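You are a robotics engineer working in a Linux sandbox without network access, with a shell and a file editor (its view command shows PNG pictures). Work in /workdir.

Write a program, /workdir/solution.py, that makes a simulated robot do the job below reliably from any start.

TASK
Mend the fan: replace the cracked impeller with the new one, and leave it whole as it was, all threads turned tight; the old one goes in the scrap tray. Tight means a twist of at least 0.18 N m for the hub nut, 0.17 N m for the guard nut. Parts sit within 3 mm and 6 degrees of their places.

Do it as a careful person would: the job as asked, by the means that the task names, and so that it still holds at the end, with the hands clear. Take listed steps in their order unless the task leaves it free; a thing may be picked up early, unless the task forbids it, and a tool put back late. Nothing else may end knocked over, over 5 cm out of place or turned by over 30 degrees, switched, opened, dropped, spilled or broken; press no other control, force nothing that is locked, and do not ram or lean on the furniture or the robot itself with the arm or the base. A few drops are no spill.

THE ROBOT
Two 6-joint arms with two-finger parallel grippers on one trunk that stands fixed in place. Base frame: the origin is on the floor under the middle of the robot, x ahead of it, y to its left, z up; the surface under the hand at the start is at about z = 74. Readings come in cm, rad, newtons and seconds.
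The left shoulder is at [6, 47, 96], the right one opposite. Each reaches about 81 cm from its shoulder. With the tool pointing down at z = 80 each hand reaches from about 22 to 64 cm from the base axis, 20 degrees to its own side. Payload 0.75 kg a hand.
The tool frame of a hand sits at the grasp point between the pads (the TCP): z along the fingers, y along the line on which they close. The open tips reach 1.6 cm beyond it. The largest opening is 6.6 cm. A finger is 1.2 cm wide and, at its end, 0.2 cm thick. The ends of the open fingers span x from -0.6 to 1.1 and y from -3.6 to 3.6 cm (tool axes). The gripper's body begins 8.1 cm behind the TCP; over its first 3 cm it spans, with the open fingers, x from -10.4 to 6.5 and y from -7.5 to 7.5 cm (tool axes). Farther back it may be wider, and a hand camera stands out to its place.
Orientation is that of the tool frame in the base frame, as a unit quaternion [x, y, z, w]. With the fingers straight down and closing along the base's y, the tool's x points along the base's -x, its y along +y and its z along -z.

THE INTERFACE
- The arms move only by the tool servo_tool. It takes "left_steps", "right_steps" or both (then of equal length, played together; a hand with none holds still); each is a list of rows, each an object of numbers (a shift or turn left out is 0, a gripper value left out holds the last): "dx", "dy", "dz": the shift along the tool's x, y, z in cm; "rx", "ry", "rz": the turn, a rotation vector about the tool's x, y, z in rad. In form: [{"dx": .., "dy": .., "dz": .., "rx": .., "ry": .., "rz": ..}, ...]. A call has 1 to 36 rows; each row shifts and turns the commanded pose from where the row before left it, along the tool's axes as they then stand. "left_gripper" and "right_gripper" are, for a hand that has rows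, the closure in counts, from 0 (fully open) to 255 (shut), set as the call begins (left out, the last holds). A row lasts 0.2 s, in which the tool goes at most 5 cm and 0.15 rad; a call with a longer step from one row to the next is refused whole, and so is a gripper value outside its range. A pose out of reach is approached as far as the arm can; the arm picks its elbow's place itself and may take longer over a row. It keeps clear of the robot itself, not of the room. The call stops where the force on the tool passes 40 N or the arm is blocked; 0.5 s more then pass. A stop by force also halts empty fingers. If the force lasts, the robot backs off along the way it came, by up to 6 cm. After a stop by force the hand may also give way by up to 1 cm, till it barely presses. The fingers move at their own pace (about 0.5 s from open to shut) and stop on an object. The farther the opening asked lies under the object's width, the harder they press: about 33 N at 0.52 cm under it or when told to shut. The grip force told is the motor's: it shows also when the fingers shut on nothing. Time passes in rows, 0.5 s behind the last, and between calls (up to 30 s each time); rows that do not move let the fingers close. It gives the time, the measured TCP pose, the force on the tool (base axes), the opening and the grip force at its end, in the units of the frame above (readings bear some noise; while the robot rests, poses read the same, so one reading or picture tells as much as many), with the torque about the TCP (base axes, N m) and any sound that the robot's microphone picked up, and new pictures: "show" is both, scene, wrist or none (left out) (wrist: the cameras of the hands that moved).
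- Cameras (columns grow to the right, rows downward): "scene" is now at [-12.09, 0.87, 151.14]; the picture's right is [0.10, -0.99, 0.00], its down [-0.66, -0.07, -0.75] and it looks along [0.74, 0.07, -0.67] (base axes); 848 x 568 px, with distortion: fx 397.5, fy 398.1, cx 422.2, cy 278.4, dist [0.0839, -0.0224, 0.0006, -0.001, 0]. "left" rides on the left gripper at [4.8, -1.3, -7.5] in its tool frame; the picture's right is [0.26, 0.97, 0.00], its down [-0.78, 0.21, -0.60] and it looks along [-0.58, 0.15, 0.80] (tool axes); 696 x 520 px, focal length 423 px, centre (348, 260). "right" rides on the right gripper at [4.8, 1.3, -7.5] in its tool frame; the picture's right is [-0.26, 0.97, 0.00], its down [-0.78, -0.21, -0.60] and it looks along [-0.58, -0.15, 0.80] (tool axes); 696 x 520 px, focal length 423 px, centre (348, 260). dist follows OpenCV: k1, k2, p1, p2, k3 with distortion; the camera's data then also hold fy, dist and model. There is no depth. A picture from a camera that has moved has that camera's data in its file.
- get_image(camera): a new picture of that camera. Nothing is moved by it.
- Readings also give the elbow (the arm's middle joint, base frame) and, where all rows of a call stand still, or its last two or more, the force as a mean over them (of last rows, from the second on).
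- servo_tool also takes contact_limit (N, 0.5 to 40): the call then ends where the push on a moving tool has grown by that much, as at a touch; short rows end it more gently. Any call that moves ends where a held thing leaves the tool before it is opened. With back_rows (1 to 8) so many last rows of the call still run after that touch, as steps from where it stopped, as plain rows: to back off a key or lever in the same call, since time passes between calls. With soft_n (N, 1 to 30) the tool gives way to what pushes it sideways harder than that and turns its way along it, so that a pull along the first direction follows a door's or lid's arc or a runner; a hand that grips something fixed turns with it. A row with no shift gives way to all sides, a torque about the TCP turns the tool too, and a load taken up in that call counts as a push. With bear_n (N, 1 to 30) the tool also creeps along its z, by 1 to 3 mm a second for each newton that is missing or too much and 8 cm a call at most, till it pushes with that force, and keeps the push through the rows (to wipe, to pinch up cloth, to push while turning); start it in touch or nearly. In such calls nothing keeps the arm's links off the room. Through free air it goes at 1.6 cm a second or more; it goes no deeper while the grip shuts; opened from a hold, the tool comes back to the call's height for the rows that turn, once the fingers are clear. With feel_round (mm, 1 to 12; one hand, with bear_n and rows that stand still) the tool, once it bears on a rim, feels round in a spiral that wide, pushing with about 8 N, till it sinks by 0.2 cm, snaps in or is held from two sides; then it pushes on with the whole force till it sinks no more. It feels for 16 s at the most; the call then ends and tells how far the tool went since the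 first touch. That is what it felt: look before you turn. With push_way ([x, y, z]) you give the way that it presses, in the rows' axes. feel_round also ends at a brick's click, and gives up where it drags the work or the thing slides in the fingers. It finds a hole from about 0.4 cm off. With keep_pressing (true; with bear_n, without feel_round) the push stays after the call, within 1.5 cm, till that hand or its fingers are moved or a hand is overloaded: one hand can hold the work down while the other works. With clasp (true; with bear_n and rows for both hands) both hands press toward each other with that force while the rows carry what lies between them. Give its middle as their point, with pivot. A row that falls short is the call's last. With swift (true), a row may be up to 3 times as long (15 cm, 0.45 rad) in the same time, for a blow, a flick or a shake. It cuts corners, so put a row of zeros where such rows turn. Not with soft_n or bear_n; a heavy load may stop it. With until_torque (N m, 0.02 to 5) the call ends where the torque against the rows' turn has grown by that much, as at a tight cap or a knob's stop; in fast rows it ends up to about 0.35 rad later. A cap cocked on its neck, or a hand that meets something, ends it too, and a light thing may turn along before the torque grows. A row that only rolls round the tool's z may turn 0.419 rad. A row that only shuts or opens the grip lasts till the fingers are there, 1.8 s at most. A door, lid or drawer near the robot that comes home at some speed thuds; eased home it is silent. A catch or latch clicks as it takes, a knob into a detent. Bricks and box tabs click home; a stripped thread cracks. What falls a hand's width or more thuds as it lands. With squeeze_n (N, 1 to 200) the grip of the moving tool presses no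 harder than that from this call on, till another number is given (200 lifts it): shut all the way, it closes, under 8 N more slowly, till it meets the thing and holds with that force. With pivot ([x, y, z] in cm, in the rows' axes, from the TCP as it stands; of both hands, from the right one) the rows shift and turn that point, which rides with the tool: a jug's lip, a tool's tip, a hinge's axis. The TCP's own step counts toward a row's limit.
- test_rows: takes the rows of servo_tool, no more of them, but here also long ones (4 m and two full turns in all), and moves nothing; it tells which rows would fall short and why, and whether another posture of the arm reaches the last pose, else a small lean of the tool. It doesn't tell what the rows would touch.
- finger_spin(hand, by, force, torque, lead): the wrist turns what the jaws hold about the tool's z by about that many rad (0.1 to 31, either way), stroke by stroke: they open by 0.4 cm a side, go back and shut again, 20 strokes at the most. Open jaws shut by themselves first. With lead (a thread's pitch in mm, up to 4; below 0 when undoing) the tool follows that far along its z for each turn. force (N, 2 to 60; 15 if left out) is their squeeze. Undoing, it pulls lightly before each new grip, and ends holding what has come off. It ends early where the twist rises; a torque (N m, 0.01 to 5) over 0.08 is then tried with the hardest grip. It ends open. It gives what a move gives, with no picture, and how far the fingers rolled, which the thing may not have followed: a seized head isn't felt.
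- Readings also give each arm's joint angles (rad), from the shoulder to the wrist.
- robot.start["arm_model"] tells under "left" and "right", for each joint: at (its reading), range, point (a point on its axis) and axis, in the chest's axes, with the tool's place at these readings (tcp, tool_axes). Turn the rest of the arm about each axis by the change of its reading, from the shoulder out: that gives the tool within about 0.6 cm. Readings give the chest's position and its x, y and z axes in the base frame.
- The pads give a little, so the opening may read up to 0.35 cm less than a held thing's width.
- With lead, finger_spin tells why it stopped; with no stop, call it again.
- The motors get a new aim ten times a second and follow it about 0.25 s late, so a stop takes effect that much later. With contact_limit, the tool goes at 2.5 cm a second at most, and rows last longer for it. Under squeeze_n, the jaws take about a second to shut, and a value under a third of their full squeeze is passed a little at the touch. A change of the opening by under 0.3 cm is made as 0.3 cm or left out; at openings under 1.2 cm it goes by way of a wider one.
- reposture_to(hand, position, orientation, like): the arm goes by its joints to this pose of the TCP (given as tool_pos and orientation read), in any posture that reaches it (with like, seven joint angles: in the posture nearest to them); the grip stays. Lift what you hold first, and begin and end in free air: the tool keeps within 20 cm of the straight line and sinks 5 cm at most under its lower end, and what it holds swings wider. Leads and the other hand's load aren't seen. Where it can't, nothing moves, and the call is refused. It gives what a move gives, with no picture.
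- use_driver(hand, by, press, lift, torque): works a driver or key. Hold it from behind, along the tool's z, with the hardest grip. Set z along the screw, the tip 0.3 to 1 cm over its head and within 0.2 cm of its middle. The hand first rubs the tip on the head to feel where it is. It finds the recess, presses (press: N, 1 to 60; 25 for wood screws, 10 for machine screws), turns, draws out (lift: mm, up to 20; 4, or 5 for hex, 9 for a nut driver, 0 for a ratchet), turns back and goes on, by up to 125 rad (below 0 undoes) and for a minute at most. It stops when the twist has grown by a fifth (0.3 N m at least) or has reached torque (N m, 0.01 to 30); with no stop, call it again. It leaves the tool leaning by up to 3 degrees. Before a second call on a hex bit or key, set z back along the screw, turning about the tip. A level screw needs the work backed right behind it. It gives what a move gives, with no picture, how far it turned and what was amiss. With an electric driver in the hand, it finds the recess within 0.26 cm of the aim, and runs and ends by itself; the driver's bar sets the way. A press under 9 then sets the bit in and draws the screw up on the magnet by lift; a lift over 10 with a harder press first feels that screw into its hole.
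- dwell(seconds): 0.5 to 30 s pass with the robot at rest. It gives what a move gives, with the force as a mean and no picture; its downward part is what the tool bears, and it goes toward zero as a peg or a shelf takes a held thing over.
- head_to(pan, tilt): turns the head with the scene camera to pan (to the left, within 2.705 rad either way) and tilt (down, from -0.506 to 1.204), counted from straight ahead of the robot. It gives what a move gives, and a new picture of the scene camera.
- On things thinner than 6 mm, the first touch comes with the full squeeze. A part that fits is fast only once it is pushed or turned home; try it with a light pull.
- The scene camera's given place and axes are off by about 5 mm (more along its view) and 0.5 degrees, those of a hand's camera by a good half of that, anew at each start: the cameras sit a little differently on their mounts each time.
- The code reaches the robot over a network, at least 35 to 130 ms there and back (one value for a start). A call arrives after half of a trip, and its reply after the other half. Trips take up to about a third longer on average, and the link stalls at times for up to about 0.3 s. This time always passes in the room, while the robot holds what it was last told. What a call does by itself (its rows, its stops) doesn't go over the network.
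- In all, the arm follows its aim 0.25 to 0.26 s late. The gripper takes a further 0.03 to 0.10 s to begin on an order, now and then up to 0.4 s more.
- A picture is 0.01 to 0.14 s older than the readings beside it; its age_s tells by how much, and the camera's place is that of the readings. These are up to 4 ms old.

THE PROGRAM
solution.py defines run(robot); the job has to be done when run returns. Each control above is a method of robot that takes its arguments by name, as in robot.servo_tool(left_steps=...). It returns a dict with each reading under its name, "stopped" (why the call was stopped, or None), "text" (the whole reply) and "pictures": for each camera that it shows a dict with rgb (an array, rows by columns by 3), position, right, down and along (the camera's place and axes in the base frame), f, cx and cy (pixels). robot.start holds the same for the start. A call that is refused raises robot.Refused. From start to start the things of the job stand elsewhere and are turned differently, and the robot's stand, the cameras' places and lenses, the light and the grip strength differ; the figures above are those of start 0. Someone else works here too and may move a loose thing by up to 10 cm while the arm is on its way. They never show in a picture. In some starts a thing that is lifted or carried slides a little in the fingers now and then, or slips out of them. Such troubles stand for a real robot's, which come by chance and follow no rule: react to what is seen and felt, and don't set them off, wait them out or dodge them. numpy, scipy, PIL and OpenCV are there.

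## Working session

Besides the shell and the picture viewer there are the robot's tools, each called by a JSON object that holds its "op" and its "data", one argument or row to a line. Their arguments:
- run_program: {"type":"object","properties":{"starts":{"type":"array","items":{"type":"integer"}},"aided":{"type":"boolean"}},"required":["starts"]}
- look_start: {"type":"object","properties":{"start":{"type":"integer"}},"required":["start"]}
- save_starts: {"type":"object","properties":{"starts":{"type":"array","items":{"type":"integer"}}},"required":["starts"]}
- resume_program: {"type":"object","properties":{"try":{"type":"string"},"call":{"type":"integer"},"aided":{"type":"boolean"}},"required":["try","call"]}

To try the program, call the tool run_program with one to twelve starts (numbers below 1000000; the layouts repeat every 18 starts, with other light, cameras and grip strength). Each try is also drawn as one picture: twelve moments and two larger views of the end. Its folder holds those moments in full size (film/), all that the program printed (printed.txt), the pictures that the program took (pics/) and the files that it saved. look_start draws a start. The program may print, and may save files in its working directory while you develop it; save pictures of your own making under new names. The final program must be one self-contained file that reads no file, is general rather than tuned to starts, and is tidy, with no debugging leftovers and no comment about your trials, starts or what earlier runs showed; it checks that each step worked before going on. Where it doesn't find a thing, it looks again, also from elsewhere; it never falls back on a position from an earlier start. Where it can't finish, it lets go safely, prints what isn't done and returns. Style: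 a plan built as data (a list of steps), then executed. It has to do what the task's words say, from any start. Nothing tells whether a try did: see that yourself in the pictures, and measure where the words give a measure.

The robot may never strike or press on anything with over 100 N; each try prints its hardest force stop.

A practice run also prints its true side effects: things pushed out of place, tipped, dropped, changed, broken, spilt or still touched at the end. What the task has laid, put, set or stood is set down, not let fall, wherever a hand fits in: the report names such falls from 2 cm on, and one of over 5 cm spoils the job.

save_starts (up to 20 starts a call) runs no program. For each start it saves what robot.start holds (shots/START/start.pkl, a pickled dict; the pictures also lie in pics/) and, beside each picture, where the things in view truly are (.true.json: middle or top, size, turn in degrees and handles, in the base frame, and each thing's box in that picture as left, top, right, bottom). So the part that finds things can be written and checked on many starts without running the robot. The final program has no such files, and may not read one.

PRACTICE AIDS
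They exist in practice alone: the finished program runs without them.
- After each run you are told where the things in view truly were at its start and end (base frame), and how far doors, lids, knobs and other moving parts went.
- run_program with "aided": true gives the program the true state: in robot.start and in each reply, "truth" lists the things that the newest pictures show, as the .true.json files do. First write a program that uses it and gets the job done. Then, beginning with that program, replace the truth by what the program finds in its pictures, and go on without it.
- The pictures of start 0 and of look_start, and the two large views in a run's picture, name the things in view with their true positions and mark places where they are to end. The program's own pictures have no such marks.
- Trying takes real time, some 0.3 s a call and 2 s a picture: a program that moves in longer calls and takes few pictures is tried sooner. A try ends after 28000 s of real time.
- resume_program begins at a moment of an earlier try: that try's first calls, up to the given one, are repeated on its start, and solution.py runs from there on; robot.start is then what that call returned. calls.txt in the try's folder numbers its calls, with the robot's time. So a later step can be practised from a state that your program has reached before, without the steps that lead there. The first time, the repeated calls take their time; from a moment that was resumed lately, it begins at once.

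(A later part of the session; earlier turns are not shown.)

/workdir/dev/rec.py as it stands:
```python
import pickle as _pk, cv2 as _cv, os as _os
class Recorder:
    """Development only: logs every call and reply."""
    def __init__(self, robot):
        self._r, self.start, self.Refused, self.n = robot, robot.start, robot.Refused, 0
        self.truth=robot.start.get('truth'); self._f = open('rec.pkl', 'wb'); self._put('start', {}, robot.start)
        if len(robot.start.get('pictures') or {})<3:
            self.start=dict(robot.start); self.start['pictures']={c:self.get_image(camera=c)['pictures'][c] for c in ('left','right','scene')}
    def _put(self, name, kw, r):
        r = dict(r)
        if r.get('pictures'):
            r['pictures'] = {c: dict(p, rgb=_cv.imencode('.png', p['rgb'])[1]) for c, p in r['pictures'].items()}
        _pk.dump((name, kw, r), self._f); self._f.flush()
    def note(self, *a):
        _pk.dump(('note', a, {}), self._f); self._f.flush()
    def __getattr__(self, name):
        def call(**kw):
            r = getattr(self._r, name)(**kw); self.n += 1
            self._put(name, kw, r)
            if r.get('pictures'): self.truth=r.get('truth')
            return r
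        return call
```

```bash
cd /workdir && wc -l src/* && cat mk2.sh && cat src/p1*.py
```

```text
   71 src/p1_geometry.py
  271 src/p2_vision.py
  189 src/p3_shapes.py
  275 src/p4_hand.py
  129 src/p5_survey.py
  443 src/p6_bench.py
  513 src/p7_job.py
 1891 total
#!/bin/bash
# mk2.sh [-r RUN/state.pkl] [-s STOP] [extra.py] : development build;  mk2.sh final : the real file
cd /workdir
real() { first=1; for f in src/p[1-9]*.py; do [ $first = 1 ] || printf '\n\n'; first=0; cat $f; done; }
if [ "$1" = final ]; then real > solution.py; else
R=None; S=None
while getopts r:s: o; do case $o in r) R="'$OPTARG'";; s) S=$OPTARG;; esac; done; shift $((OPTIND-1))
{ cat dev/rec.py; real; echo "RESUME, STOP = $R, $S"; cat dev/wrap.py "$@"; } > solution.py; fi
python3 -c "import solution"
from collections import namedtuple
from itertools import chain, combinations, product

import cv2
import numpy as np
from scipy import ndimage
from scipy.spatial.transform import Rotation

TABLE = 74.0
UP = np.array([0.0, 0.0, 1.0])
TURN = 2 * np.pi
THIRD = TURN / 3
PITCH = 0.1


# ---------------------------------------------------------------- geometry

def pose(p=(0, 0, 0), turn=(0, 0, 0)):
    """A 4 x 4 pose from a place and a rotation vector or matrix."""
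    T = np.eye(4)
    turn = np.asarray(turn, float)
    T[:3, :3] = (Rotation.from_matrix(turn) if turn.ndim == 2 else Rotation.from_rotvec(turn)).as_matrix()
    T[:3, 3] = p
    return T


def spin(angle):
    return pose(turn=(0, 0, angle))


def tip(angle):
    return pose(turn=(0, angle, 0))


def lifted(T, dz):
    return pose((0, 0, dz)) @ T


def apply(T, points):
    return np.asarray(points, float) @ T[:3, :3].T + T[:3, 3]


def rotvec(R):
    return Rotation.from_matrix(R[:3, :3]).as_rotvec()


def difference(A, B):
    """Shift and turn, in the base's axes, that lead from pose B to pose A."""
    return np.r_[A[:3, 3] - B[:3, 3], rotvec(A[:3, :3] @ B[:3, :3].T)]


def nudged(T, step):
    return pose(T[:3, 3] + step[:3], pose(turn=step[3:])[:3, :3] @ T[:3, :3])


def heading(T):
    return np.arctan2(T[1, 0], T[0, 0])


def wrap(angle, period=2 * np.pi):
    return (angle + period / 2) % period - period / 2


def length(v):
    return float(np.linalg.norm(v))


inverse = np.linalg.inv
DOWNWARD = pose(turn=(np.pi, 0, 0))      # a tool that points down, its x along the x of the thing
```

```bash
cd /workdir && cat src/p2*.py
```

```text
# ---------------------------------------------------------------- fitting outlines to pictures

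# Points along an outline: place, tangent, outward direction, the radius of a wire (0 for an edge),
# what tells the inside from the outside, and a weight.
Outline = namedtuple("Outline", "points tangents outward radius kind weight")
ANY, BLUE, RED, WHITE, DARK = range(5)


def outline(points, tangents, outward=None, radius=0.0, kind=ANY, weight=1.0):
    ones = np.ones(len(points))
    outward = np.zeros(3) if outward is None else outward
    return Outline(points, tangents * ones[:, None], outward * ones[:, None], radius * ones,
                   (kind * ones).astype(int), weight * ones)


def joined(parts):
    return Outline(*(np.concatenate(field) for field in zip(*parts)))


def only(edges, keep):
    return Outline(*(field[keep] for field in edges))


def placed(T, edges):
    R = T[:3, :3]
    return edges._replace(points=apply(T, edges.points), tangents=edges.tangents @ R.T, outward=edges.outward @ R.T)


def circle(r, z, count=40, **how):
    a = (np.arange(count) + 0.5) * 2 * np.pi / count
    out = np.c_[np.cos(a), np.sin(a), 0 * a]
    return outline(r * out + z * UP, np.cross(UP, out), out, **how)


def line(a, b, count, **how):
    a, b = np.array(a, float), np.array(b, float)
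    return outline(a + (b - a) * ((np.arange(count) + 0.5) / count)[:, None], (b - a) / length(b - a), **how)


def drum(eye, r, bottom, top, count=40, **how):
    """The silhouette of an upright cylinder's two rims, seen from above."""
    rim = circle(r, top, count, **how)
    rim.points[rim.outward @ eye > r, 2] = bottom
    return rim


def behind(eye, points, r, bottom, top, centre=(0, 0)):
    """Which points an upright cylinder hides from the eye."""
    hidden = np.zeros(len(points), bool)
    for z in np.linspace(bottom, top, 7):
        along = (z - points[:, 2]) / (eye[2] - points[:, 2])
        crossing = points + (eye - points) * along[:, None]
        hidden |= (along > 1e-3) & (np.linalg.norm(crossing[:, :2] - centre, axis=1) < r)
    return hidden


class View:
    """A pinhole picture with its camera's pose, and a mask of what is not to be looked at."""

    def __init__(self, picture, camera):
        self.camera, self.f, self.rgb = camera, picture["f"], picture["rgb"]
        self.centre = np.array([picture["cx"], picture["cy"]]) - 0.5
        tone = cv2.GaussianBlur(np.sqrt(self.rgb.astype(np.float32) + 4), (0, 0), 0.8)
        r, g, b = cv2.split(tone)
        total = r + g + b
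        self.tone = tone
        self.insides = cv2.merge([30 * (b - r) / total, 45 * (r - g) / total, 0.5 * b + 15 * (b - r) / total, -total / 3])
        self.masked = np.zeros(tone.shape[:2], np.uint8)
        self.masked[:4] = self.masked[-4:] = self.masked[:, :4] = self.masked[:, -4:] = 1

    def local(self, points):
        return (points - self.camera[:3, 3]) @ self.camera[:3, :3]

    def project(self, points):
        d = self.local(points)
        return self.centre + self.f * d[..., :2] / np.maximum(d[..., 2:], 0.5)

    def rays(self, pixels):
        pixels = np.atleast_2d(pixels)
        return np.c_[(pixels - self.centre) / self.f, np.ones(len(pixels))] @ self.camera[:3, :3].T

    def on_plane(self, pixels, z):
        rays = self.rays(pixels)
        return self.camera[:3, 3] + rays * ((z - self.camera[2, 3]) / rays[:, 2:])

    def mask(self, pixels, margin=6):
        hull = cv2.convexHull(np.round(pixels).astype(np.int32))
        cv2.fillConvexPoly(self.masked, hull, 1)
        cv2.polylines(self.masked, [hull], True, 1, 2 * margin)

    def sees(self, points):
        x, y = np.clip(np.round(self.project(points)).astype(int), 0, np.array(self.masked.shape[::-1]) - 1).T
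        return (self.masked[y, x] == 0) & (self.local(points)[:, 2] > 2)

    def trace(self, shape, T, clip=True):
        """The outline of a shape at pose T, with its pixels, their outward normals and the wires' half widths."""
        edges = placed(T, shape(apply(inverse(T), self.camera[:3, 3])))
        edges = only(edges, self.sees(edges.points) if clip else self.local(edges.points)[:, 2] > 2)
        pixels = self.project(edges.points)
        along = self.project(edges.points + 0.01 * edges.tangents) - pixels
        normals = along[:, ::-1] * [1, -1] / (np.linalg.norm(along, axis=1)[:, None] + 1e-9)
        normals[((self.project(edges.points + 0.01 * edges.outward) - pixels) * normals).sum(1) < 0] *= -1
        return edges, pixels, normals, edges.radius * self.f / self.local(edges.points)[:, 2]

    def profiles(self, shape, T, reach):
        """How much the picture looks like the outline at each offset across it, from 0 to 1."""
        edges, pixels, normals, half = self.trace(shape, T)
        if not len(pixels):
            return edges, normals, np.zeros(3), np.zeros((0, 3))
        pad = 2 * int(half.max()) + 4
        steps = np.arange(-2 * reach - pad, 2 * reach + pad + 1) / 2
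        beside = (normals[:, ::-1] * [1, -1])[:, None, None] * np.array([-1.5, 0, 1.5])[:, None]
        grid = (pixels[:, None, None] + normals[:, None, None] * steps[:, None, None] + beside).astype(np.float32)
        grid = grid.reshape(len(pixels), -1, 2)

        def slope(image):
            values = cv2.remap(image, grid, None, cv2.INTER_LINEAR, borderMode=cv2.BORDER_REPLICATE)
            return np.gradient(values.reshape(len(pixels), len(steps), 3, -1).mean(2), axis=1)

        rows, index = np.arange(len(pixels))[:, None], np.arange(pad, len(steps) - pad)
        inward, width = -slope(self.insides)[rows[:, 0], :, np.maximum(edges.kind - 1, 0)], np.round(2 * half).astype(int)[:, None]
        wire = np.sqrt(np.maximum(inward[rows, index + width], 0) * np.maximum(-inward[rows, index - width], 0))
        strength = np.where(width > 0, wire, np.maximum(inward[rows, index], 0))
        strength = np.where(edges.kind[:, None] == ANY, np.linalg.norm(slope(self.tone)[rows, index], axis=2), strength)
        return edges, normals, steps[index], strength / (strength + 0.2)

    def match(self, shape, T, reach):
        """For each point of the outline: the offset to the picture's edge, its weight, and its slope by the pose."""
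        edges, normals, steps, strength = self.profiles(shape, T, reach + 1)
        rows = np.arange(len(normals))
        best = (strength * np.exp(-0.25 * (steps / reach) ** 2))[:, 1:-1].argmax(1) + 1
        before, peak, after = (strength[rows, best + k] for k in (-1, 0, 1))
        offset = steps[best] + 0.25 * np.clip((before - after) / np.minimum(before - 2 * peak + after, -1e-9), -2, 2)
        d = self.local(edges.points)
        pull = np.c_[normals, -(normals * d[:, :2]).sum(1) / d[:, 2]] * (self.f / d[:, 2:]) @ self.camera[:3, :3].T
        return offset, np.clip(2.5 * peak - 0.4, 0, 1), edges.weight, np.c_[pull, np.cross(edges.points - T[:3, 3], pull)]


Fit = namedtuple("Fit", "pose support count")


def refine(sights, T, spread, reaches=(8, 6, 4, 3, 2, 2), prior=None):
    """Pulls a pose onto the edges of (view, shape) pairs; spread is the doubt in its six parts (cm and rad, base axes)."""
    prior = T if prior is None else prior
    doubt = 1 / np.square(spread)
    for reach in reaches:
        offset, clear, weight, slope = (np.concatenate(x) for x in zip(*(v.match(s, T, reach) for v, s in sights)))
        step, known = np.zeros(6), difference(T, prior)
        for scale in (0.6 * reach, 0.4 * reach, 0.25 * reach, 0.25 * reach):
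            w = clear * weight / (1 + ((offset - slope @ step) / scale) ** 2) / max(1, reach / 3)
            step = np.linalg.solve(slope.T @ (slope * w[:, None]) + np.diag(doubt), slope.T @ (w * offset) - doubt * known)
        T = nudged(T, step)
    agree = clear * (np.abs(offset - slope @ step) < 1.2)
    return Fit(T, float((agree * weight).sum() / (weight.sum() + 1e-9)), len(offset))


def search(view, shape, guesses, reach, keep=3):
    """The best few of some guessed poses, each slid across the picture by up to reach pixels."""
    blur = 1.5
    slopes = [np.concatenate([cv2.Sobel(cv2.GaussianBlur(image, (0, 0), blur), -1, *order) / 8
                              for image in (view.tone.mean(2, keepdims=True).repeat(2, 2), view.insides)], axis=2)[..., 1:]
              for order in ((1, 0), (0, 1))]
    shifts = np.stack(np.meshgrid(*[np.arange(-reach, reach + 1, 3)] * 2), -1)
    limit = np.array(view.masked.shape[::-1]) - 1
    found = []
    for T in guesses:
        edges, pixels, normals, half = view.trace(shape, T, clip=False)
        near = np.all((pixels > -reach) & (pixels < limit + reach), axis=1)
        normals[(half > 0) & (np.arange(len(half)) % 2 > 0)] *= -1
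        pixels = pixels + normals * np.where(half > 0, np.maximum(half, blur), 0)[:, None]
        edges, pixels, normals = only(edges, near), pixels[near], normals[near]
        x, y = np.moveaxis(np.clip(np.round(pixels).astype(int) + shifts[:, :, None], 0, limit), -1, 0)
        slope = slopes[0][y, x, edges.kind] * normals[:, 0] + slopes[1][y, x, edges.kind] * normals[:, 1]
        strength = np.where(edges.kind == ANY, np.abs(slope), np.maximum(-slope, 0))
        score = ((strength / (strength + 0.15) - 0.2) * (view.masked[y, x] == 0)) @ edges.weight
        peaks = np.argwhere(score == ndimage.maximum_filter(score, 5))
        for i, j in sorted(peaks, key=lambda ij: -score[tuple(ij)])[:keep]:
            middle = edges.points.mean(0) if len(pixels) else T[:3, 3]
            there = view.on_plane(view.project(middle) + shifts[i, j], middle[2])[0]
            found.append((score[i, j], pose(there - middle) @ T))
    return [T for _, T in sorted(found, key=lambda f: -f[0])[:keep]]


def locate(view, shape, guess, spread, reach=30, turns=(0,), lifts=(0,)):
    """Finds a shape near a guessed pose: a coarse search, then the refinement that the edges bear out best."""
    guesses = [lifted(guess, dz) @ spin(a) for a in turns for dz in lifts]
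    fits = [refine([(view, shape)], T, spread) for T in [guess] + search(view, shape, guesses, reach)]
    return max(fits, key=lambda fit: (fit.support - 0.2) * fit.count)


def discs(view):
    """The even, round patches of a picture: the middle of each, and its longer radius."""
    blurred = cv2.GaussianBlur(view.tone, (0, 0), 1.0)
    rough = np.sqrt(sum(cv2.Sobel(blurred, -1, *order) ** 2 for order in ((1, 0), (0, 1))).mean(2)) / 8
    found = []
    for level in (0.04, 0.06, 0.09, 0.13, 0.2):
        even = cv2.morphologyEx(np.uint8(rough < level), cv2.MORPH_OPEN, cv2.getStructuringElement(cv2.MORPH_ELLIPSE, (5, 5)))
        for contour in cv2.findContours(even, cv2.RETR_LIST, cv2.CHAIN_APPROX_NONE)[0]:
            if 60 < len(contour) < 500:
                middle, axes, _ = cv2.fitEllipse(contour)
                oval = abs(cv2.contourArea(contour) - np.pi / 4 * np.prod(axes)) < 0.03 * np.prod(axes) and max(axes) < 3 * min(axes)
                if oval and all(length(other - middle) > 3 for other, _ in found):
                    found.append((np.array(middle), max(axes) / 2 + 2.5))
    return found


def rank(view, edges, poses):
    """How well an outline runs along the picture's edges and wires, at each of many poses."""
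    slope = (cv2.Sobel(view.tone, -1, 1, 0) + 1j * cv2.Sobel(view.tone, -1, 0, 1)) / 8
    grain, energy = (ndimage.gaussian_filter(x.mean(2), 2.0) for x in (slope ** 2, np.abs(slope) ** 2))
    grain = -grain / (energy + 0.02) * (view.masked == 0)
    scores = []
    for some in np.array_split(poses, len(poses) // 500 + 1):
        pixels, ahead = (view.project(points @ some[:, :3, :3].transpose(0, 2, 1) + some[:, None, :3, 3])
                         for points in (edges.points, edges.points + 0.01 * edges.tangents))
        x, y = np.moveaxis(np.clip(np.round(pixels).astype(int), 0, np.array(grain.shape[::-1]) - 1), -1, 0)
        scores.append((grain[y, x] * np.exp(-2j * np.angle((ahead - pixels) @ (1, 1j)))).real @ edges.weight)
    return np.concatenate(scores)


def tumbled(view, shape, top, place):
    """Fits a shape that may be tilted in any way; the middle of its top, at this height over its foot, shows at a place."""
    eye, edges, chance = view.camera[:3, 3], shape(200 * UP), np.random.default_rng(0)

    def poses(x):                                            # tilt (2), heading, distance, shift (3)
        T = np.tile(np.eye(4), (len(x), 1, 1))
        T[:, :3, :3] = (Rotation.from_rotvec(x[:, :3] * (1, 1, 0)) * Rotation.from_rotvec(x[:, :3] * UP)).as_matrix()
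        T[:, :3, 3] = place + x[:, 3:4] * (place - eye) + x[:, 4:] - top * T[:, :3, 2]
        return T

    x = chance.uniform(-1, 1, (12000, 7)) * (1.2, 1.2, np.pi, 0.15, 0.1, 0.1, 0.1)
    for spread in (1, 0.6, 0.3):
        best = x[np.argsort(-rank(view, edges, poses(x)))[:20]]
        x = np.r_[best, best.repeat(100, 0) + spread * chance.normal(size=(2000, 7)) * (0.07, 0.07, 0.2, 0.02, 0.07, 0.07, 0.07)]
    return max((refine([(view, shape)], T, (1, 1, 1, 0.1, 0.1, 0.1)) for T in poses(best[:5])), key=lambda fit: fit.support)


# ---------------------------------------------------------------- the hand's fingers and camera

FINGER_TIP = 1.755


def finger_edges(opening):
    """For each finger: the two corners of its tip, and the directions in which its edges run back."""
    for side in (-1, 1):
        y = side * (opening / 2 - 0.01)
        yield (np.array([0.727, y, FINGER_TIP]), np.array([-0.251, y, FINGER_TIP]), np.array([0, side * 0.213, 0]),
               np.array([0.207, side * 0.419, -1]), np.array([-0.343, side * 0.092, -1]))


def fingers(opening):
    parts = []
    for front, back, thickness, outer, rear in finger_edges(opening):
        parts += [line(front, back, 16), line(back + 0.1 * rear, back + 2 * rear, 25),
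                  line(front + thickness + 0.1 * outer, front + thickness + 2 * outer, 25)]
    return lambda eye: joined(parts)


def mask_fingers(view, tool, opening):
    for front, back, thickness, outer, rear in finger_edges(opening):
        tips = view.project(apply(tool, [front + thickness, back, front]))
        farther = view.project(apply(tool, [front + thickness + outer, back + rear]))
        view.mask(np.r_[tips, tips[:2] + 40 * (farther - tips[:2])])


def hand_points(opening):
    """Points on the outside of the fingers, the gripper's body and the wrist."""
    points = [corner + back * way for front, rear_tip, thickness, outer, rear in finger_edges(opening) for back in (0, 1, 2, 4, 6, 8)
              for corner, way in ((front + thickness, outer), (rear_tip, rear))]
    body = product(np.linspace(-10.4, 6.5, 7), np.linspace(-7.5, 7.5, 6), (-8.1, -11))
    return np.array(points + list(body) + list(product((-5, 0, 5), (-5, 0, 5), (-15, -20))))
```

```bash
cd /workdir && cat src/p3*.py src/p4*.py
```

```text
# ---------------------------------------------------------------- the parts, each upright on its own foot (cm)

class D:
    post_r = 9.9
    plate, plate_top = 10.95, 0.7
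    nut_r, nut_neck, nut_head, nut_top, nut_seat, ridges = 1.22, 0.78, 1.05, 2.15, 10.6, 18
    ring_r = [3.0, 4.1, 5.2, 6.3, 7.4, 8.4]
    ring_z = [12.82, 12.82, 12.71, 12.375, 11.73, 10.64]
    wire, spoke = 0.14, 0.195
    knob_r, knob_foot, knob_top = 1.97, 12.48, 14.26
    rim_in, rim_out, rim_top = 8.112, 8.427, 10.14
    lug_half, lug_end = 1.06, 10.77
    stud_r, stud_face, stud_top = 0.3, 0.205, 11.35
    hub_nut_r, hub_nut_neck, hub_nut_head, hub_nut_top, hub_seat = 1.474, 0.78, 1.08, 2.11, 9.91
    hub_r, hub_top, hub_foot, shaft_top = 2.15, 4.1, 5.8, 10.88
    hub_face, hub_side, bore = 1.953, 3.9, 0.437
    blade_r = [2.6, 5.0, 7.4, 7.37, 7.37, 7.37, 7.37, 6.4, 5.2]
    blade_a = [-0.177, -0.059, 0.0, -0.22, -0.44, -0.66, -0.889, -0.952, -1.022]
    blade_z = [2.07, 1.97, 1.89, 1.69, 1.32, 0.99, 0.65, 0.61, 0.54]
    eyelet_r, eyelet_top = 0.9, 10.56
    tray_x, tray_y, tray_floor, tray_belly, tray_top = 9.95, 9.2, 0.4, 1.3, 3.45


def post(k, z=0.0):
    return spin(k * THIRD) @ pose((D.post_r, 0, z))


def mounted(T, shape):
    back = inverse(T)
    return lambda eye: placed(T, shape(apply(back, eye)))


def together(*shapes):
    return lambda eye: joined([shape(eye) for shape in shapes])


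def guard_nut(eye):
    return drum(eye, D.nut_r, D.nut_head, D.nut_top, 36, kind=BLUE, weight=2.0)


def hub_nut(eye):
    return drum(eye, D.hub_nut_r, D.hub_nut_head, D.hub_nut_top, 40, kind=RED, weight=2.0)


def stack(drums, kind):
    """The silhouette, from any side, of two cylinders (radius, bottom, top) on one axis."""
    def shape(eye):
        parts = []
        for (r, bottom, top), other in zip(drums, drums[::-1]):
            edges = []
            for z, sense in ((bottom, -1), (top, 1)):
                rim = circle(r, z, 40, kind=kind)
                edges.append(only(rim._replace(outward=rim.outward + sense * UP), (rim.outward @ eye > r) != (sense * (eye[2] - z) > 0)))
                out = spin(np.arctan2(eye[1], eye[0]) + sense * np.arccos(r / max(r, length(eye[:2]))))[:3, 0]
                edges.append(line(r * out + bottom * UP, r * out + top * UP, 4, outward=out, kind=kind))
            edges = joined(edges)
            rays = edges.points[:, None] + np.linspace(-3, 3, 61)[:, None] * (edges.points - eye)[:, None] / length(eye)
            beyond = np.max([np.linalg.norm(rays[..., :2], axis=2) - other[0], other[1] - rays[..., 2], rays[..., 2] - other[2]], 0)
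            parts.append(only(edges, beyond.min(1) > 0.03))
        return joined(parts)
    return shape


fallen_guard_nut = stack(((D.nut_r, D.nut_head, D.nut_top), (D.nut_neck, 0, D.nut_head)), BLUE)
fallen_hub_nut = stack(((D.hub_nut_r, D.hub_nut_head, D.hub_nut_top), (D.hub_nut_neck, 0, D.hub_nut_head)), RED)


def hub(eye):
    face, side = circle(D.hub_face, D.hub_top, 36), circle(D.hub_r, D.hub_side, 36)
    return joined([face, only(side, side.outward @ eye > 0), circle(D.bore, D.hub_top, 16, kind=DARK, weight=2.0)])


def blade_corners():
    return np.c_[D.blade_r * np.cos(D.blade_a), D.blade_r * np.sin(D.blade_a), D.blade_z]


def blades(eye):
    corners = blade_corners()
    blade = joined([line(a, b, 5) for a, b in zip(corners, corners[1:])])
    edges = joined([placed(spin(k * 2 * np.pi / 5), blade) for k in range(5)])
    return only(edges, ~behind(eye, edges.points, D.hub_r + 0.1, 0, D.hub_top))


impeller = together(hub, blades)


def lug(eye):
    """A lug and its stud, in the frame of their post."""
    root, end = D.rim_out + 0.15 - D.post_r, D.lug_end - D.post_r
    corners = [(x, side * D.lug_half, D.rim_top) for x, side in ((root, -1), (end, -1), (end, 1), (root, 1))]
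    return joined([line(a, b, 10) for a, b in zip(corners, corners[1:])] + [circle(D.stud_face, D.stud_top, 12)])


def frame(eye):
    rim = [circle(D.rim_out, D.rim_top, 90), circle(D.rim_in, D.rim_top, 90)]
    return joined(rim + [placed(post(k), lug(eye)) for k in range(3)] + [plate(eye)])


def slab(eye, halves, foot, top, corner, kind):
    """The silhouette of a flat box without its corners, seen from above."""
    sides = []
    for k in range(4):
        x, y = halves[k % 2], halves[1 - k % 2] - corner
        side = placed(spin(k * np.pi / 2), line((x, -y, top), (x, y, top), 36, outward=np.array([1, 0, 0]), kind=kind))
        if side.outward[0] @ eye > x:
            side.points[:, 2] = foot
        sides.append(side)
    return joined(sides)


def plate(eye):
    edges = slab(eye, (D.plate, D.plate), 0, D.plate_top, 0, BLUE)
    return only(edges, ~behind(eye, edges.points, 8.8, 5, 11.5))


def tray(eye):
    return slab(eye, (D.tray_x, D.tray_y), D.tray_belly, D.tray_top, 1.5, RED)


def guard(eye):
    """The guard, in the frame of the fan that it sits on."""
    parts = [circle(r, z, int(10 * r), radius=D.wire, kind=DARK) for r, z in zip(D.ring_r, D.ring_z)]
    bends = np.c_[D.ring_r, np.zeros(6), D.ring_z]
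    spoke = joined([line(a + 0.25 * (b - a), a + 0.75 * (b - a), 3, radius=D.spoke, kind=DARK) for a, b in zip(bends, bends[1:])])
    wires = joined(parts + [placed(spin(k * np.pi / 3), spoke) for k in range(6)])
    wires = only(wires, ~behind(eye, wires.points, D.knob_r + 0.2, D.knob_foot, D.knob_top))
    return joined([wires, drum(eye, D.knob_r, D.knob_foot, D.knob_top, 40)])


def eyelet(eye):
    rim = drum(eye, D.eyelet_r, D.rim_top, D.eyelet_top, 24, kind=DARK, weight=2.0)
    return only(rim, rim.outward[:, 0] > -0.9)


def stud(eye):
    """A stud that stands out of its eyelet, with what shows of the lug."""
    edges = lug(eye)
    edges = only(edges, ~behind(eye, edges.points, D.eyelet_r + 0.15, D.rim_top, D.eyelet_top))
    shoulder = circle(D.stud_r, D.stud_top - 0.1, 16, kind=WHITE, weight=2.0)
    across = np.cross(UP, eye) / length(eye[:2])
    sides = [line(D.stud_r * out + 10.8 * UP, D.stud_r * out + 11.2 * UP, 4, outward=out, kind=WHITE, weight=2.0)
             for out in (across, -across)]
    return joined([edges, only(shoulder, shoulder.outward @ eye < 0)] + sides)


GUARD_SEAT = pose((0, 0, D.rim_top))
loose_guard = mounted(inverse(GUARD_SEAT), together(guard, *(mounted(post(k), eyelet) for k in range(3))))


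def knurl(view, T):
    """By how much a guard nut at pose T has to be turned for its ridges to meet those in the picture; None if they don't show."""
    def far_rim(eye):
        rim = circle(D.nut_r, D.nut_top - 0.05, 180, kind=BLUE)
        return only(rim, rim.outward @ eye < -0.15 * length(eye[:2]))

    offset, clear, _, _ = view.match(far_rim, T, 5)
    if clear.sum() < 25:
        return None
    out = view.trace(far_rim, T)[0].outward @ T[:3, :3]
    around = np.arctan2(out[:, 1], out[:, 0])
    waves = np.array([wave(n * around) for n in (D.ridges, 1, 2) for wave in (np.cos, np.sin)] + [np.ones(len(out))]).T
    weight = clear
    for _ in range(3):
        parts = np.linalg.lstsq(waves * weight[:, None], offset * weight, rcond=None)[0]
        weight = clear / (1 + ((offset - waves @ parts) / 0.8) ** 2)
    return np.arctan2(parts[1], parts[0]) / D.ridges if length(parts[:2]) > 0.3 else None


# Groups of points whose convex hulls cover a part, to mask it out of a picture while it is held.

def rings(r, *heights):
    return np.concatenate([circle(r, z, 16).points for z in heights])


def guard_hulls():
    hulls = [rings(D.knob_r, D.knob_foot, D.knob_top)] + [apply(post(k), rings(D.eyelet_r, D.rim_top, D.eyelet_top)) for k in range(3)]
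    bends = np.c_[[D.knob_r] + D.ring_r, np.zeros(7), D.ring_z[:1] + D.ring_z]
    wires = [circle(r, z, 30).points[np.arange(-1, 30)] for r, z in zip(D.ring_r, D.ring_z)]
    for wire in wires + [apply(spin(k * np.pi / 3), bends) for k in range(6)]:
        hulls += list(np.stack([wire[1:], wire[:-1]], 1))
    return [hull - D.rim_top * UP for hull in hulls]


NUT_HULLS = [np.r_[rings(D.nut_r, D.nut_head, D.nut_top), rings(D.nut_neck, 0)]]
HUB_NUT_HULLS = [np.r_[rings(D.hub_nut_r, D.hub_nut_head, D.hub_nut_top), rings(D.hub_nut_neck, 0)]]
IMPELLER_HULLS = [rings(D.hub_r, 0, D.hub_top)] + [apply(spin(k * 2 * np.pi / 5), np.r_[blade_corners(), [[1.6, -1.5, 0.3], [2.1, -0.3, 2.1]]])
                                                   for k in range(5)]
PLATE_CORNERS = D.plate * np.array([[1, 1, 0], [-1, 1, 0], [-1, -1, 0], [1, -1, 0]])
FAN_HULLS = [PLATE_CORNERS, np.r_[rings(9.2, 0, 12), rings(3, D.knob_top)]] + [apply(post(k), rings(1.4, 0, 13)) for k in range(3)]
# ---------------------------------------------------------------- an arm with its hand

JOINTS = [0, 1, 3, 4, 5, 6]                                  # the third reading is a dummy
STICTION = np.array([6, -13, 10, 8, 8, 9]) * 1e-3            # rad that a joint trails by; signs keep the wiggle small
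WIDEST = 6.6
ROLL_LIMIT = 2.88


class Trouble(Exception):
    """A step didn't work."""


class OutOfReach(Trouble):
    pass


def camera_pose(picture):
    return pose(picture["position"], np.stack([picture[axis] for axis in ("right", "down", "along")], 1))


class Hand:
    def __init__(self, robot, side):
        self.robot, self.side = robot, side
        model = robot.start["arm_model"][side]
        chest = pose(robot.start["chest position"], np.array(robot.start["chest axes"]).T)
        self.zero = np.array(model["at"])[JOINTS]
        self.points = apply(chest, np.array(model["point"])[JOINTS])
        self.axes = np.array(model["axis"])[JOINTS] @ chest[:3, :3].T
        self.axes /= np.linalg.norm(self.axes, axis=1)[:, None]
        self.rest = chest @ pose(model["tcp"], np.array(model["tool_axes"]).T)
        self.roll_sense = np.sign(self.axes[5] @ self.rest[:3, 2])
        self.shoulder = self.points[0, :2]
        self.read(robot.start)
        self.aim, self.lag = self.tool, np.zeros(6)
        self.load, self.held = None, None                    # the loose part in the fingers, and its pose in the tool's frame
        self.mount = inverse(self.tool) @ camera_pose(robot.start["pictures"][side])

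    def read(self, reply):
        side = self.side
        self.joints = np.array(reply[side + "_joint angles"])[JOINTS]
        self.tool = pose(reply[side + "_tool_pos"], Rotation.from_quat(reply[side + "_orientation"]).as_matrix())
        self.force, self.torque = np.array(reply[side + "_wrist_force"]), np.array(reply[side + "_torque"])
        self.opening, self.wrist = reply[side + "_opening"], self.roll_sense * self.joints[5]
        self.latest = None                                   # the picture taken since

    def forward(self, joints):
        """The tool's pose at these joint angles, and how it changes with each of them."""
        T, axes, points = np.eye(4), [], []
        for axis, point, angle in zip(self.axes, self.points, joints - self.zero):
            axes.append(T[:3, :3] @ axis)
            points.append(apply(T, point))
            T = T @ pose(point, axis * angle) @ pose(-point)
        T = T @ self.rest
        return T, np.r_[np.cross(axes, T[:3, 3] - points).T, np.transpose(axes)]

    def solve(self, T):
        """Joint angles for a pose of the tool."""
        joints = self.joints.copy()
        for _ in range(60):
            now, slope = self.forward(joints)
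            step = np.linalg.lstsq(slope, difference(T, now), rcond=None)[0]
            joints += step * min(1, 0.4 / (np.abs(step).max() + 1e-12))
            if np.abs(step).max() < 1e-5:
                joints[5] = wrap(joints[5])
                return joints
        raise OutOfReach("a place is out of the %s arm's reach" % self.side)

    def outward(self, T):
        way = np.r_[T[:2, 3] - self.shoulder, 0]
        return way / length(way)

    def reaches(self, T, spare=1.0):
        try:
            self.solve(pose(spare * self.outward(T)) @ T)
        except OutOfReach:
            return False
        return True

    def within_reach(self, T, spare=1.0):
        """T, drawn towards the shoulder as far as it has to be."""
        for _ in range(30):
            if self.reaches(T, spare):
                break
            T = pose(-self.outward(T)) @ T
        return T

    def roll_at(self, T):
        """The wrist's roll at a pose, counted about the tool's z."""
        return self.roll_sense * self.solve(self.within_reach(T, 0))[5]

    def rolled(self, T, roll):
        """The same place and lean as T, with the wrist at this roll."""
        return T @ spin(roll - self.roll_at(T))

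    def over(self, T, tips, roll=None, lean=None):
        """The tool on the z axis of pose T with its tips at some height.

        It is turned like T, or has the wrist at a roll, or leans outward with the camera on top.
        """
        tool = T @ pose((0, 0, tips))
        if lean is not None:
            out = self.outward(T)
            tool = tool @ spin(np.arctan2(out[1], out[0]) + 0.35 - heading(T))
        tool = tool @ DOWNWARD @ tip(lean or 0) @ pose((0, 0, -FINGER_TIP))
        return tool if roll is None else self.rolled(tool, roll)

    def carrying(self, T, roll):
        """The upright tool's pose that puts its round load at T, turned so that the wrist is at this roll."""
        for _ in range(3):
            T = T @ spin(self.roll_at(T @ inverse(self.held)) - roll)
        return T @ inverse(self.held)

    def strain(self, T):
        """How ill a pose and the way down to it suit the arm: 0 if well, and endless if they can't be had."""
        try:
            joints = np.array([self.solve(P) for P in (pose(self.outward(T)) @ T, T, self.within_reach(lifted(T, 12)))])
        except OutOfReach:
            return np.inf
        swivel, bend, roll = joints[:, 3:].T
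        if np.abs(roll).max() > ROLL_LIMIT or np.ptp(roll) > 1.5 or np.abs(swivel).max() > 1.3 or not 0.25 < bend.min() < bend.max() < 2.1:
            return np.inf
        return 2 * max(0.6 - bend.min(), 0)

    def lean_for(self, T, tips):
        """The least lean with which the tips get to this height over T."""
        for lean in np.arange(0, 0.66, 0.05):
            if self.reaches(self.over(T, tips, lean=lean), 1.5):
                return lean
        raise OutOfReach("a part lies out of the %s arm's reach" % self.side)

    def play(self, poses, width=None):
        """Runs the commanded pose through these poses, and sees to it that the arm isn't stopped and keeps its load."""
        for first in range(0, len(poses), 36):
            rows, aim = [], self.aim
            for T in poses[first:first + 36]:
                step, aim = inverse(aim) @ T, T
                rows.append(dict(zip(("dx", "dy", "dz", "rx", "ry", "rz"), map(float, np.r_[step[:3, 3], rotvec(step)]))))
            order = {self.side + "_steps": rows}
            if width is not None:
                order[self.side + "_gripper"] = int(round(255 * (1 - width / WIDEST)))
            reply = self.robot.servo_tool(**order)
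            self.read(reply)
            self.aim = self.tool if reply["stopped"] else aim
            if self.load and (self.opening < 0.5 or "left the tool" in (reply["stopped"] or "")):
                part, self.load = self.load, None
                part.pose, part.astray = self.tool @ self.held, True
                raise Trouble("the %s slipped out of the fingers" % part.name)
            if reply["stopped"]:
                raise Trouble("the %s arm was stopped: %s" % (self.side, reply["stopped"]))

    def way(self, T, step=3.5, first=None):
        """Poses on the straight way from the commanded pose to T, the wrist rolling within its range."""
        first = self.aim if first is None else first
        rolls = self.roll_at(first), self.roll_at(T)
        start = first @ spin(-rolls[0])
        change = difference(T @ spin(-rolls[1]), start)
        turn = length(change[3:]) + abs(rolls[1] - rolls[0])
        count = int(np.ceil(max(length(change[:3]) / step, turn / 0.14, 1)))
        return [nudged(start, change * t) @ spin(np.interp(t, (0, 1), rolls)) for t in np.arange(1, count + 1) / count]

    def move(self, T, width=None):
        self.play(self.way(nudged(T, self.lag)), width)

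    def shift(self, by, step=3.5):
        self.play(self.way(pose(by) @ self.aim, step))

    def travel(self, T, height, width=None):
        """Goes to T by way of a safe height."""
        here, goal = nudged(self.aim, -self.lag), self.within_reach(T)
        stations = [self.within_reach(lifted(P, height - P[2, 3])) for P in (here, goal) if P[2, 3] < height - 0.5]
        poses = []
        for station in stations + [goal]:
            poses += self.way(nudged(station, self.lag), first=poses[-1] if poses else None)
        self.play(poses, width)

    def grip(self, width):
        self.play([self.aim], width)

    def roll(self, to, rise=0.0, width=None):
        """Rolls the wrist; with a width, the fingers go there first."""
        angle = to - self.roll_at(self.aim)
        count = int(np.ceil(abs(angle) / 0.41 + 1e-6))
        self.play([self.aim @ pose((0, 0, -rise * t), (0, 0, angle * t)) for t in np.arange(width is None, count + 1) / count], width)

    def settle(self, T, within=0.1, tries=2):
        """Brings the read pose to T: a dying wiggle frees the joints from their friction, and what is left is corrected."""
        slope = self.forward(self.solve(T))[1]
        for _ in range(tries):
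            goal = nudged(T, self.lag)
            self.play(self.way(goal) + [nudged(goal, slope @ STICTION * 1.5 * (1 - 0.08 * i) * (-1) ** i) for i in range(10)] + [goal])
            miss = difference(T, self.tool)
            self.lag = self.lag + miss
            if length(miss[:3]) < within and length(miss[3:]) < 0.012:
                break

    def wiggle(self):
        slope = self.forward(self.joints)[1]
        self.play([nudged(self.aim, slope @ STICTION * 1.3 * (1 - 0.08 * i) * (-1) ** i) for i in range(10)] + [self.aim])

    def run_up(self, T):
        """A step back from T, from which each joint comes in the way that it goes on turning when the tool sinks."""
        slope = self.forward(self.solve(T))[1]
        sinking = np.linalg.solve(slope, np.r_[-UP, 0, 0, 0])
        return -2.6 * slope @ (np.where(np.abs(sinking) > 0.001, np.sign(sinking), 1) * np.abs(STICTION))

    def poise(self, T, within=0.08, tries=3):
        """Brings the read pose to T so that the tool can sink from there without swerving."""
        back = self.run_up(T)
        for _ in range(tries):
            goal = nudged(T, self.lag)
            self.play(self.way(nudged(goal, back)) + [nudged(goal, back * t) for t in (1, 0.75, 0.5, 0.25, 0)])
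            miss = difference(T, self.tool)
            self.lag = self.lag + miss * (1 if length(miss[:3]) > 0.25 else 0.5)
            if length(miss[:2]) < within and abs(miss[2]) < 0.25:
                break

    def tap(self, T):
        """Lifts off and comes down gently on T, and a little farther; gives where the tool got to from T."""
        back, goal = self.run_up(T), nudged(T, self.lag)
        self.play([lifted(self.aim, z) for z in (1, 2, 2)] + [nudged(lifted(goal, 0.4), back * t) for t in (1, 1, 0.7, 0.4, 0.15, 0)]
                  + [lifted(goal, z) for z in np.linspace(0.22, -0.25, 5)])
        miss = difference(T, self.tool)
        self.lag = self.lag + 0.3 * miss * [1, 1, 0, 0, 0, 1]
        return -miss[:3]

    def lower(self, depth, step, force, down=-UP):
        """Sinks step by step until the tool bears on something; tells whether it does."""
        free = self.force[2]
        for _ in range(int(round(depth / step))):
            self.shift(step * down)
            if self.force[2] - free > force:
                return True
            free = min(free, (free + self.force[2]) / 2 + 0.5)
        return False

    def pull(self, height, step, force, up=UP):
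        """Rises step by step; if that takes force, it goes back and tells that the thing in the fingers is fast."""
        start = self.aim
        for _ in range(int(round(height / step))):
            self.shift(step * up, 0.4)
            if self.force[2] < -force:
                self.play(self.way(start, 0.4))
                return True
        return False

    def picture(self):
        if self.latest is None:
            self.latest = self.robot.get_image(camera=self.side)["pictures"][self.side]
        return self.latest

    def look(self):
        view = View(self.picture(), self.tool @ self.mount)
        mask_fingers(view, self.tool, self.opening)
        return view

    def look_past_load(self):
        view = self.look()
        for hull in self.load.hulls if self.load else ():
            view.mask(view.project(apply(self.tool @ self.held, hull)))
        return view

    def calibrate(self):
        """Finds where the camera sits on the hand, from the fingers' outlines at two openings."""
        sights = []
        for width in (WIDEST, 2.4):
            self.grip(width)
            sights.append((View(self.picture(), np.eye(4)), mounted(inverse(self.mount), fingers(self.opening))))
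        spread = (0.3, 0.3, 0.3, 0.006, 0.006, 0.006)
        starts = search(*sights[0], [pose((0, 0, z)) for z in (-0.5, -0.25, 0, 0.25, 0.5)], 45, keep=5)
        fit = max((refine(sights, T, spread, prior=np.eye(4)) for T in starts), key=lambda fit: fit.support)
        if fit.support < 0.8:
            raise Trouble("the %s camera doesn't show the fingers clearly" % self.side)
        self.mount = self.mount @ inverse(fit.pose)
```

```bash
cd /workdir && cat src/p5*.py
```

```text
# ---------------------------------------------------------------- charts of the table

CELL = 0.25
ROBOT_FRONT = 18.0
GRID = np.stack(np.meshgrid(np.arange(10, 90, CELL), np.arange(-60, 80, CELL), indexing="ij"), -1)
Patch = namedtuple("Patch", "middle area points")


def undistorted(picture):
    lens = np.array([[picture["f"], 0, picture["cx"] - 0.5], [0, picture.get("fy", picture["f"]), picture["cy"] - 0.5], [0, 0, 1]])
    even = lens.copy()
    even[1, 1] = picture["f"]
    rgb = cv2.undistort(picture["rgb"], lens, np.array(picture.get("dist", np.zeros(5)), float), None, even)
    return View(dict(picture, rgb=rgb), camera_pose(picture))


def cells(points):
    index = np.round((np.asarray(points)[..., :2] - GRID[0, 0]) / CELL).astype(int)
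    return tuple(np.moveaxis(np.clip(index, 0, np.array(GRID.shape[:2]) - 1), -1, 0))


def distance_from(point):
    return np.linalg.norm(GRID - np.asarray(point)[:2], axis=2)


def patches(mask, least, most=np.inf):
    labels, count = ndimage.label(mask)
    areas = np.bincount(labels.ravel()) * CELL ** 2
    found = [GRID[labels == n] for n in range(1, count + 1) if least < areas[n] < most]
    return [Patch(points.mean(0), len(points) * CELL ** 2, points) for points in found]


class Chart:
    """A picture spread out on a level plane at some height over the table, and sorted by colour."""

    def __init__(self, view, height=0.0):
        points = np.dstack([GRID, np.full(GRID.shape[:2], TABLE + height)])
        tone = cv2.remap(view.tone, view.project(points).astype(np.float32), None, cv2.INTER_LINEAR, borderMode=cv2.BORDER_REPLICATE)
        r, g, b = np.moveaxis(2 * np.log(tone), -1, 0)
        self.seen = view.sees(points.reshape(-1, 3)).reshape(GRID.shape[:2])
        warm = self.seen & (r - b > 0.2) & (r - g < 0.4)
        red, blue, light = (x - (np.median(x[warm]) if warm.any() else 0) for x in (r - g, b - r, g))
        self.wood = self.seen & (np.abs(red) < 0.14) & (np.abs(blue) < 0.22) & (light > -0.8)
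        self.blue = self.seen & (blue > 0.9)
        self.red = self.seen & (red > 0.5)
        self.white = self.seen & (blue > 0.22) & (blue < 0.6) & (light > -0.15)


def spot_fan(view):
    """The closed fan: three blue nuts on a triangle, and the plate that tells which of them is the first."""
    nuts = [patch.middle for patch in patches(Chart(view, D.nut_seat + 1.6).blue, 2, 20)]
    fits = []
    for trio in combinations(nuts, 3):
        middle = np.mean(trio, 0)
        if all(abs(length(a - b) - D.post_r * 3 ** 0.5) < 1.5 for a, b in combinations(trio, 2)):
            turn = np.angle(sum(complex(*(nut - middle)) ** 3 for nut in trio)) / 3
            fits += [refine([(view, plate)], pose(np.r_[middle, TABLE]) @ spin(turn + k * THIRD), (1, 1, 0.01, 0.001, 0.001, 0.04), (4, 3, 2, 2))
                     for k in range(3)]
    return max(fits, key=lambda fit: fit.support).pose if fits else None


def spot_tray(view):
    """The red rectangle, also where much of it is hidden."""
    chart = Chart(view, D.tray_top - 0.5)
    evidence = chart.red.astype(np.float32) - chart.wood
    around = np.stack(np.meshgrid(*[np.arange(-16, 16.1, CELL)] * 2, indexing="ij"), -1)
    found = []
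    for turn in np.radians(np.arange(0, 180, 4)):
        beyond = (np.abs(around @ spin(turn)[:2, :2]) - (D.tray_x, D.tray_y)).max(2)
        score = cv2.filter2D(evidence, -1, np.float32(np.where(beyond < 0, 1, -1) * (beyond < 2)), borderType=cv2.BORDER_CONSTANT)
        best = np.unravel_index(score.argmax(), score.shape)
        found.append((score[best], turn, GRID[best], (chart.red & (distance_from(GRID[best]) < 13)).sum() * CELL ** 2))
    _, turn, middle, area = max(found, key=lambda f: f[0])
    return pose(np.r_[middle, TABLE]) @ spin(turn) if area > 25 else None


def spot_impeller(view):
    """A white patch as wide as an impeller, with wood between its blades."""
    for patch in patches(ndimage.binary_closing(Chart(view, 1.5).white, iterations=2), 50, 190):
        middle, radius = cv2.minEnclosingCircle(patch.points.astype(np.float32))
        if 6 < radius < 9 and patch.area > 0.35 * np.pi * radius ** 2:
            return pose(np.r_[middle, TABLE])


def spot_nuts(view, colour, radius, height):
    """The patches of a colour that are as large as a nut would be at this height."""
    chart = Chart(view, height + 1.2)
    return [patch.middle for patch in patches(chart.blue if colour == BLUE else chart.red, 2.2 * radius ** 2, 9 * radius ** 2)]


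def covered(points):
    """The cells within the convex hull of some points."""
    mask = np.zeros(GRID.shape[:2], np.uint8)
    cv2.fillConvexPoly(mask, cv2.convexHull(np.int32(np.column_stack(cells(points)[::-1]))), 1)
    return mask > 0


def clearance(free):
    """How far each cell is from the nearest thing; below zero inside of things."""
    return CELL * (ndimage.distance_transform_edt(free) - ndimage.distance_transform_edt(~free))


def free_table(view, fan):
    """The bare table as it would be without the fan; what the fan hides is taken to be like what lies next to it."""
    hidden = np.any([covered(view.on_plane(view.project(apply(fan, hull)), TABLE)) for hull in FAN_HULLS], 0)
    nearest = ndimage.distance_transform_edt(ndimage.binary_dilation(hidden, iterations=5), return_distances=False, return_indices=True)
    return ndimage.binary_closing(Chart(view).wood, iterations=2)[tuple(nearest)] | covered(apply(fan, PLATE_CORNERS))


def working_shift(free, fan, shoulders, slide=None):
    """The shift that brings all nuts within the left arm's reach and keeps the plate clear of things.

    With a slide, the fan gets room for that; without, its middle comes as near to the right arm as it can.
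    """
    near = GRID[..., 0] < 27.5                                # the plate may overhang the table's near edge
    room = clearance(np.where(near, free[cells((27.5, 0))[0]] & (GRID[..., 0] > ROBOT_FRONT), free))
    rim = apply(fan, np.concatenate([np.linspace(a, b, 12) for a, b in zip(PLATE_CORNERS, np.roll(PLATE_CORNERS, 1, 0))]))[:, :2]
    shifts = np.stack(np.meshgrid(*[np.arange(-25, 25.1, 0.5)] * 2), -1).reshape(-1, 2)
    stations = [shifts / 2, shifts] + ([] if slide is None else [shifts + slide[:2]])
    clear = np.min([room[cells(rim + station[:, None])].min(1) for station in stations], 0)
    left = np.max([np.linalg.norm((fan @ post(k))[:2, 3] + shifts - shoulders[0], axis=1) for k in range(3)], 0)
    right = np.linalg.norm(fan[:2, 3] + shifts - shoulders[1], axis=1) if slide is None else 0

    def excess(x):
        return np.maximum(x, 0)

    cost = (np.linalg.norm(shifts, axis=1) + 20 * excess(left - 55) + 10 * excess(1.5 - clear)
            + 10 * excess(ROBOT_FRONT + 14 - fan[0, 3] - shifts[:, 0]) + 2 * excess(right - 62) + 5 * excess(right - 67))
    return np.r_[shifts[cost.argmin()], 0]
```

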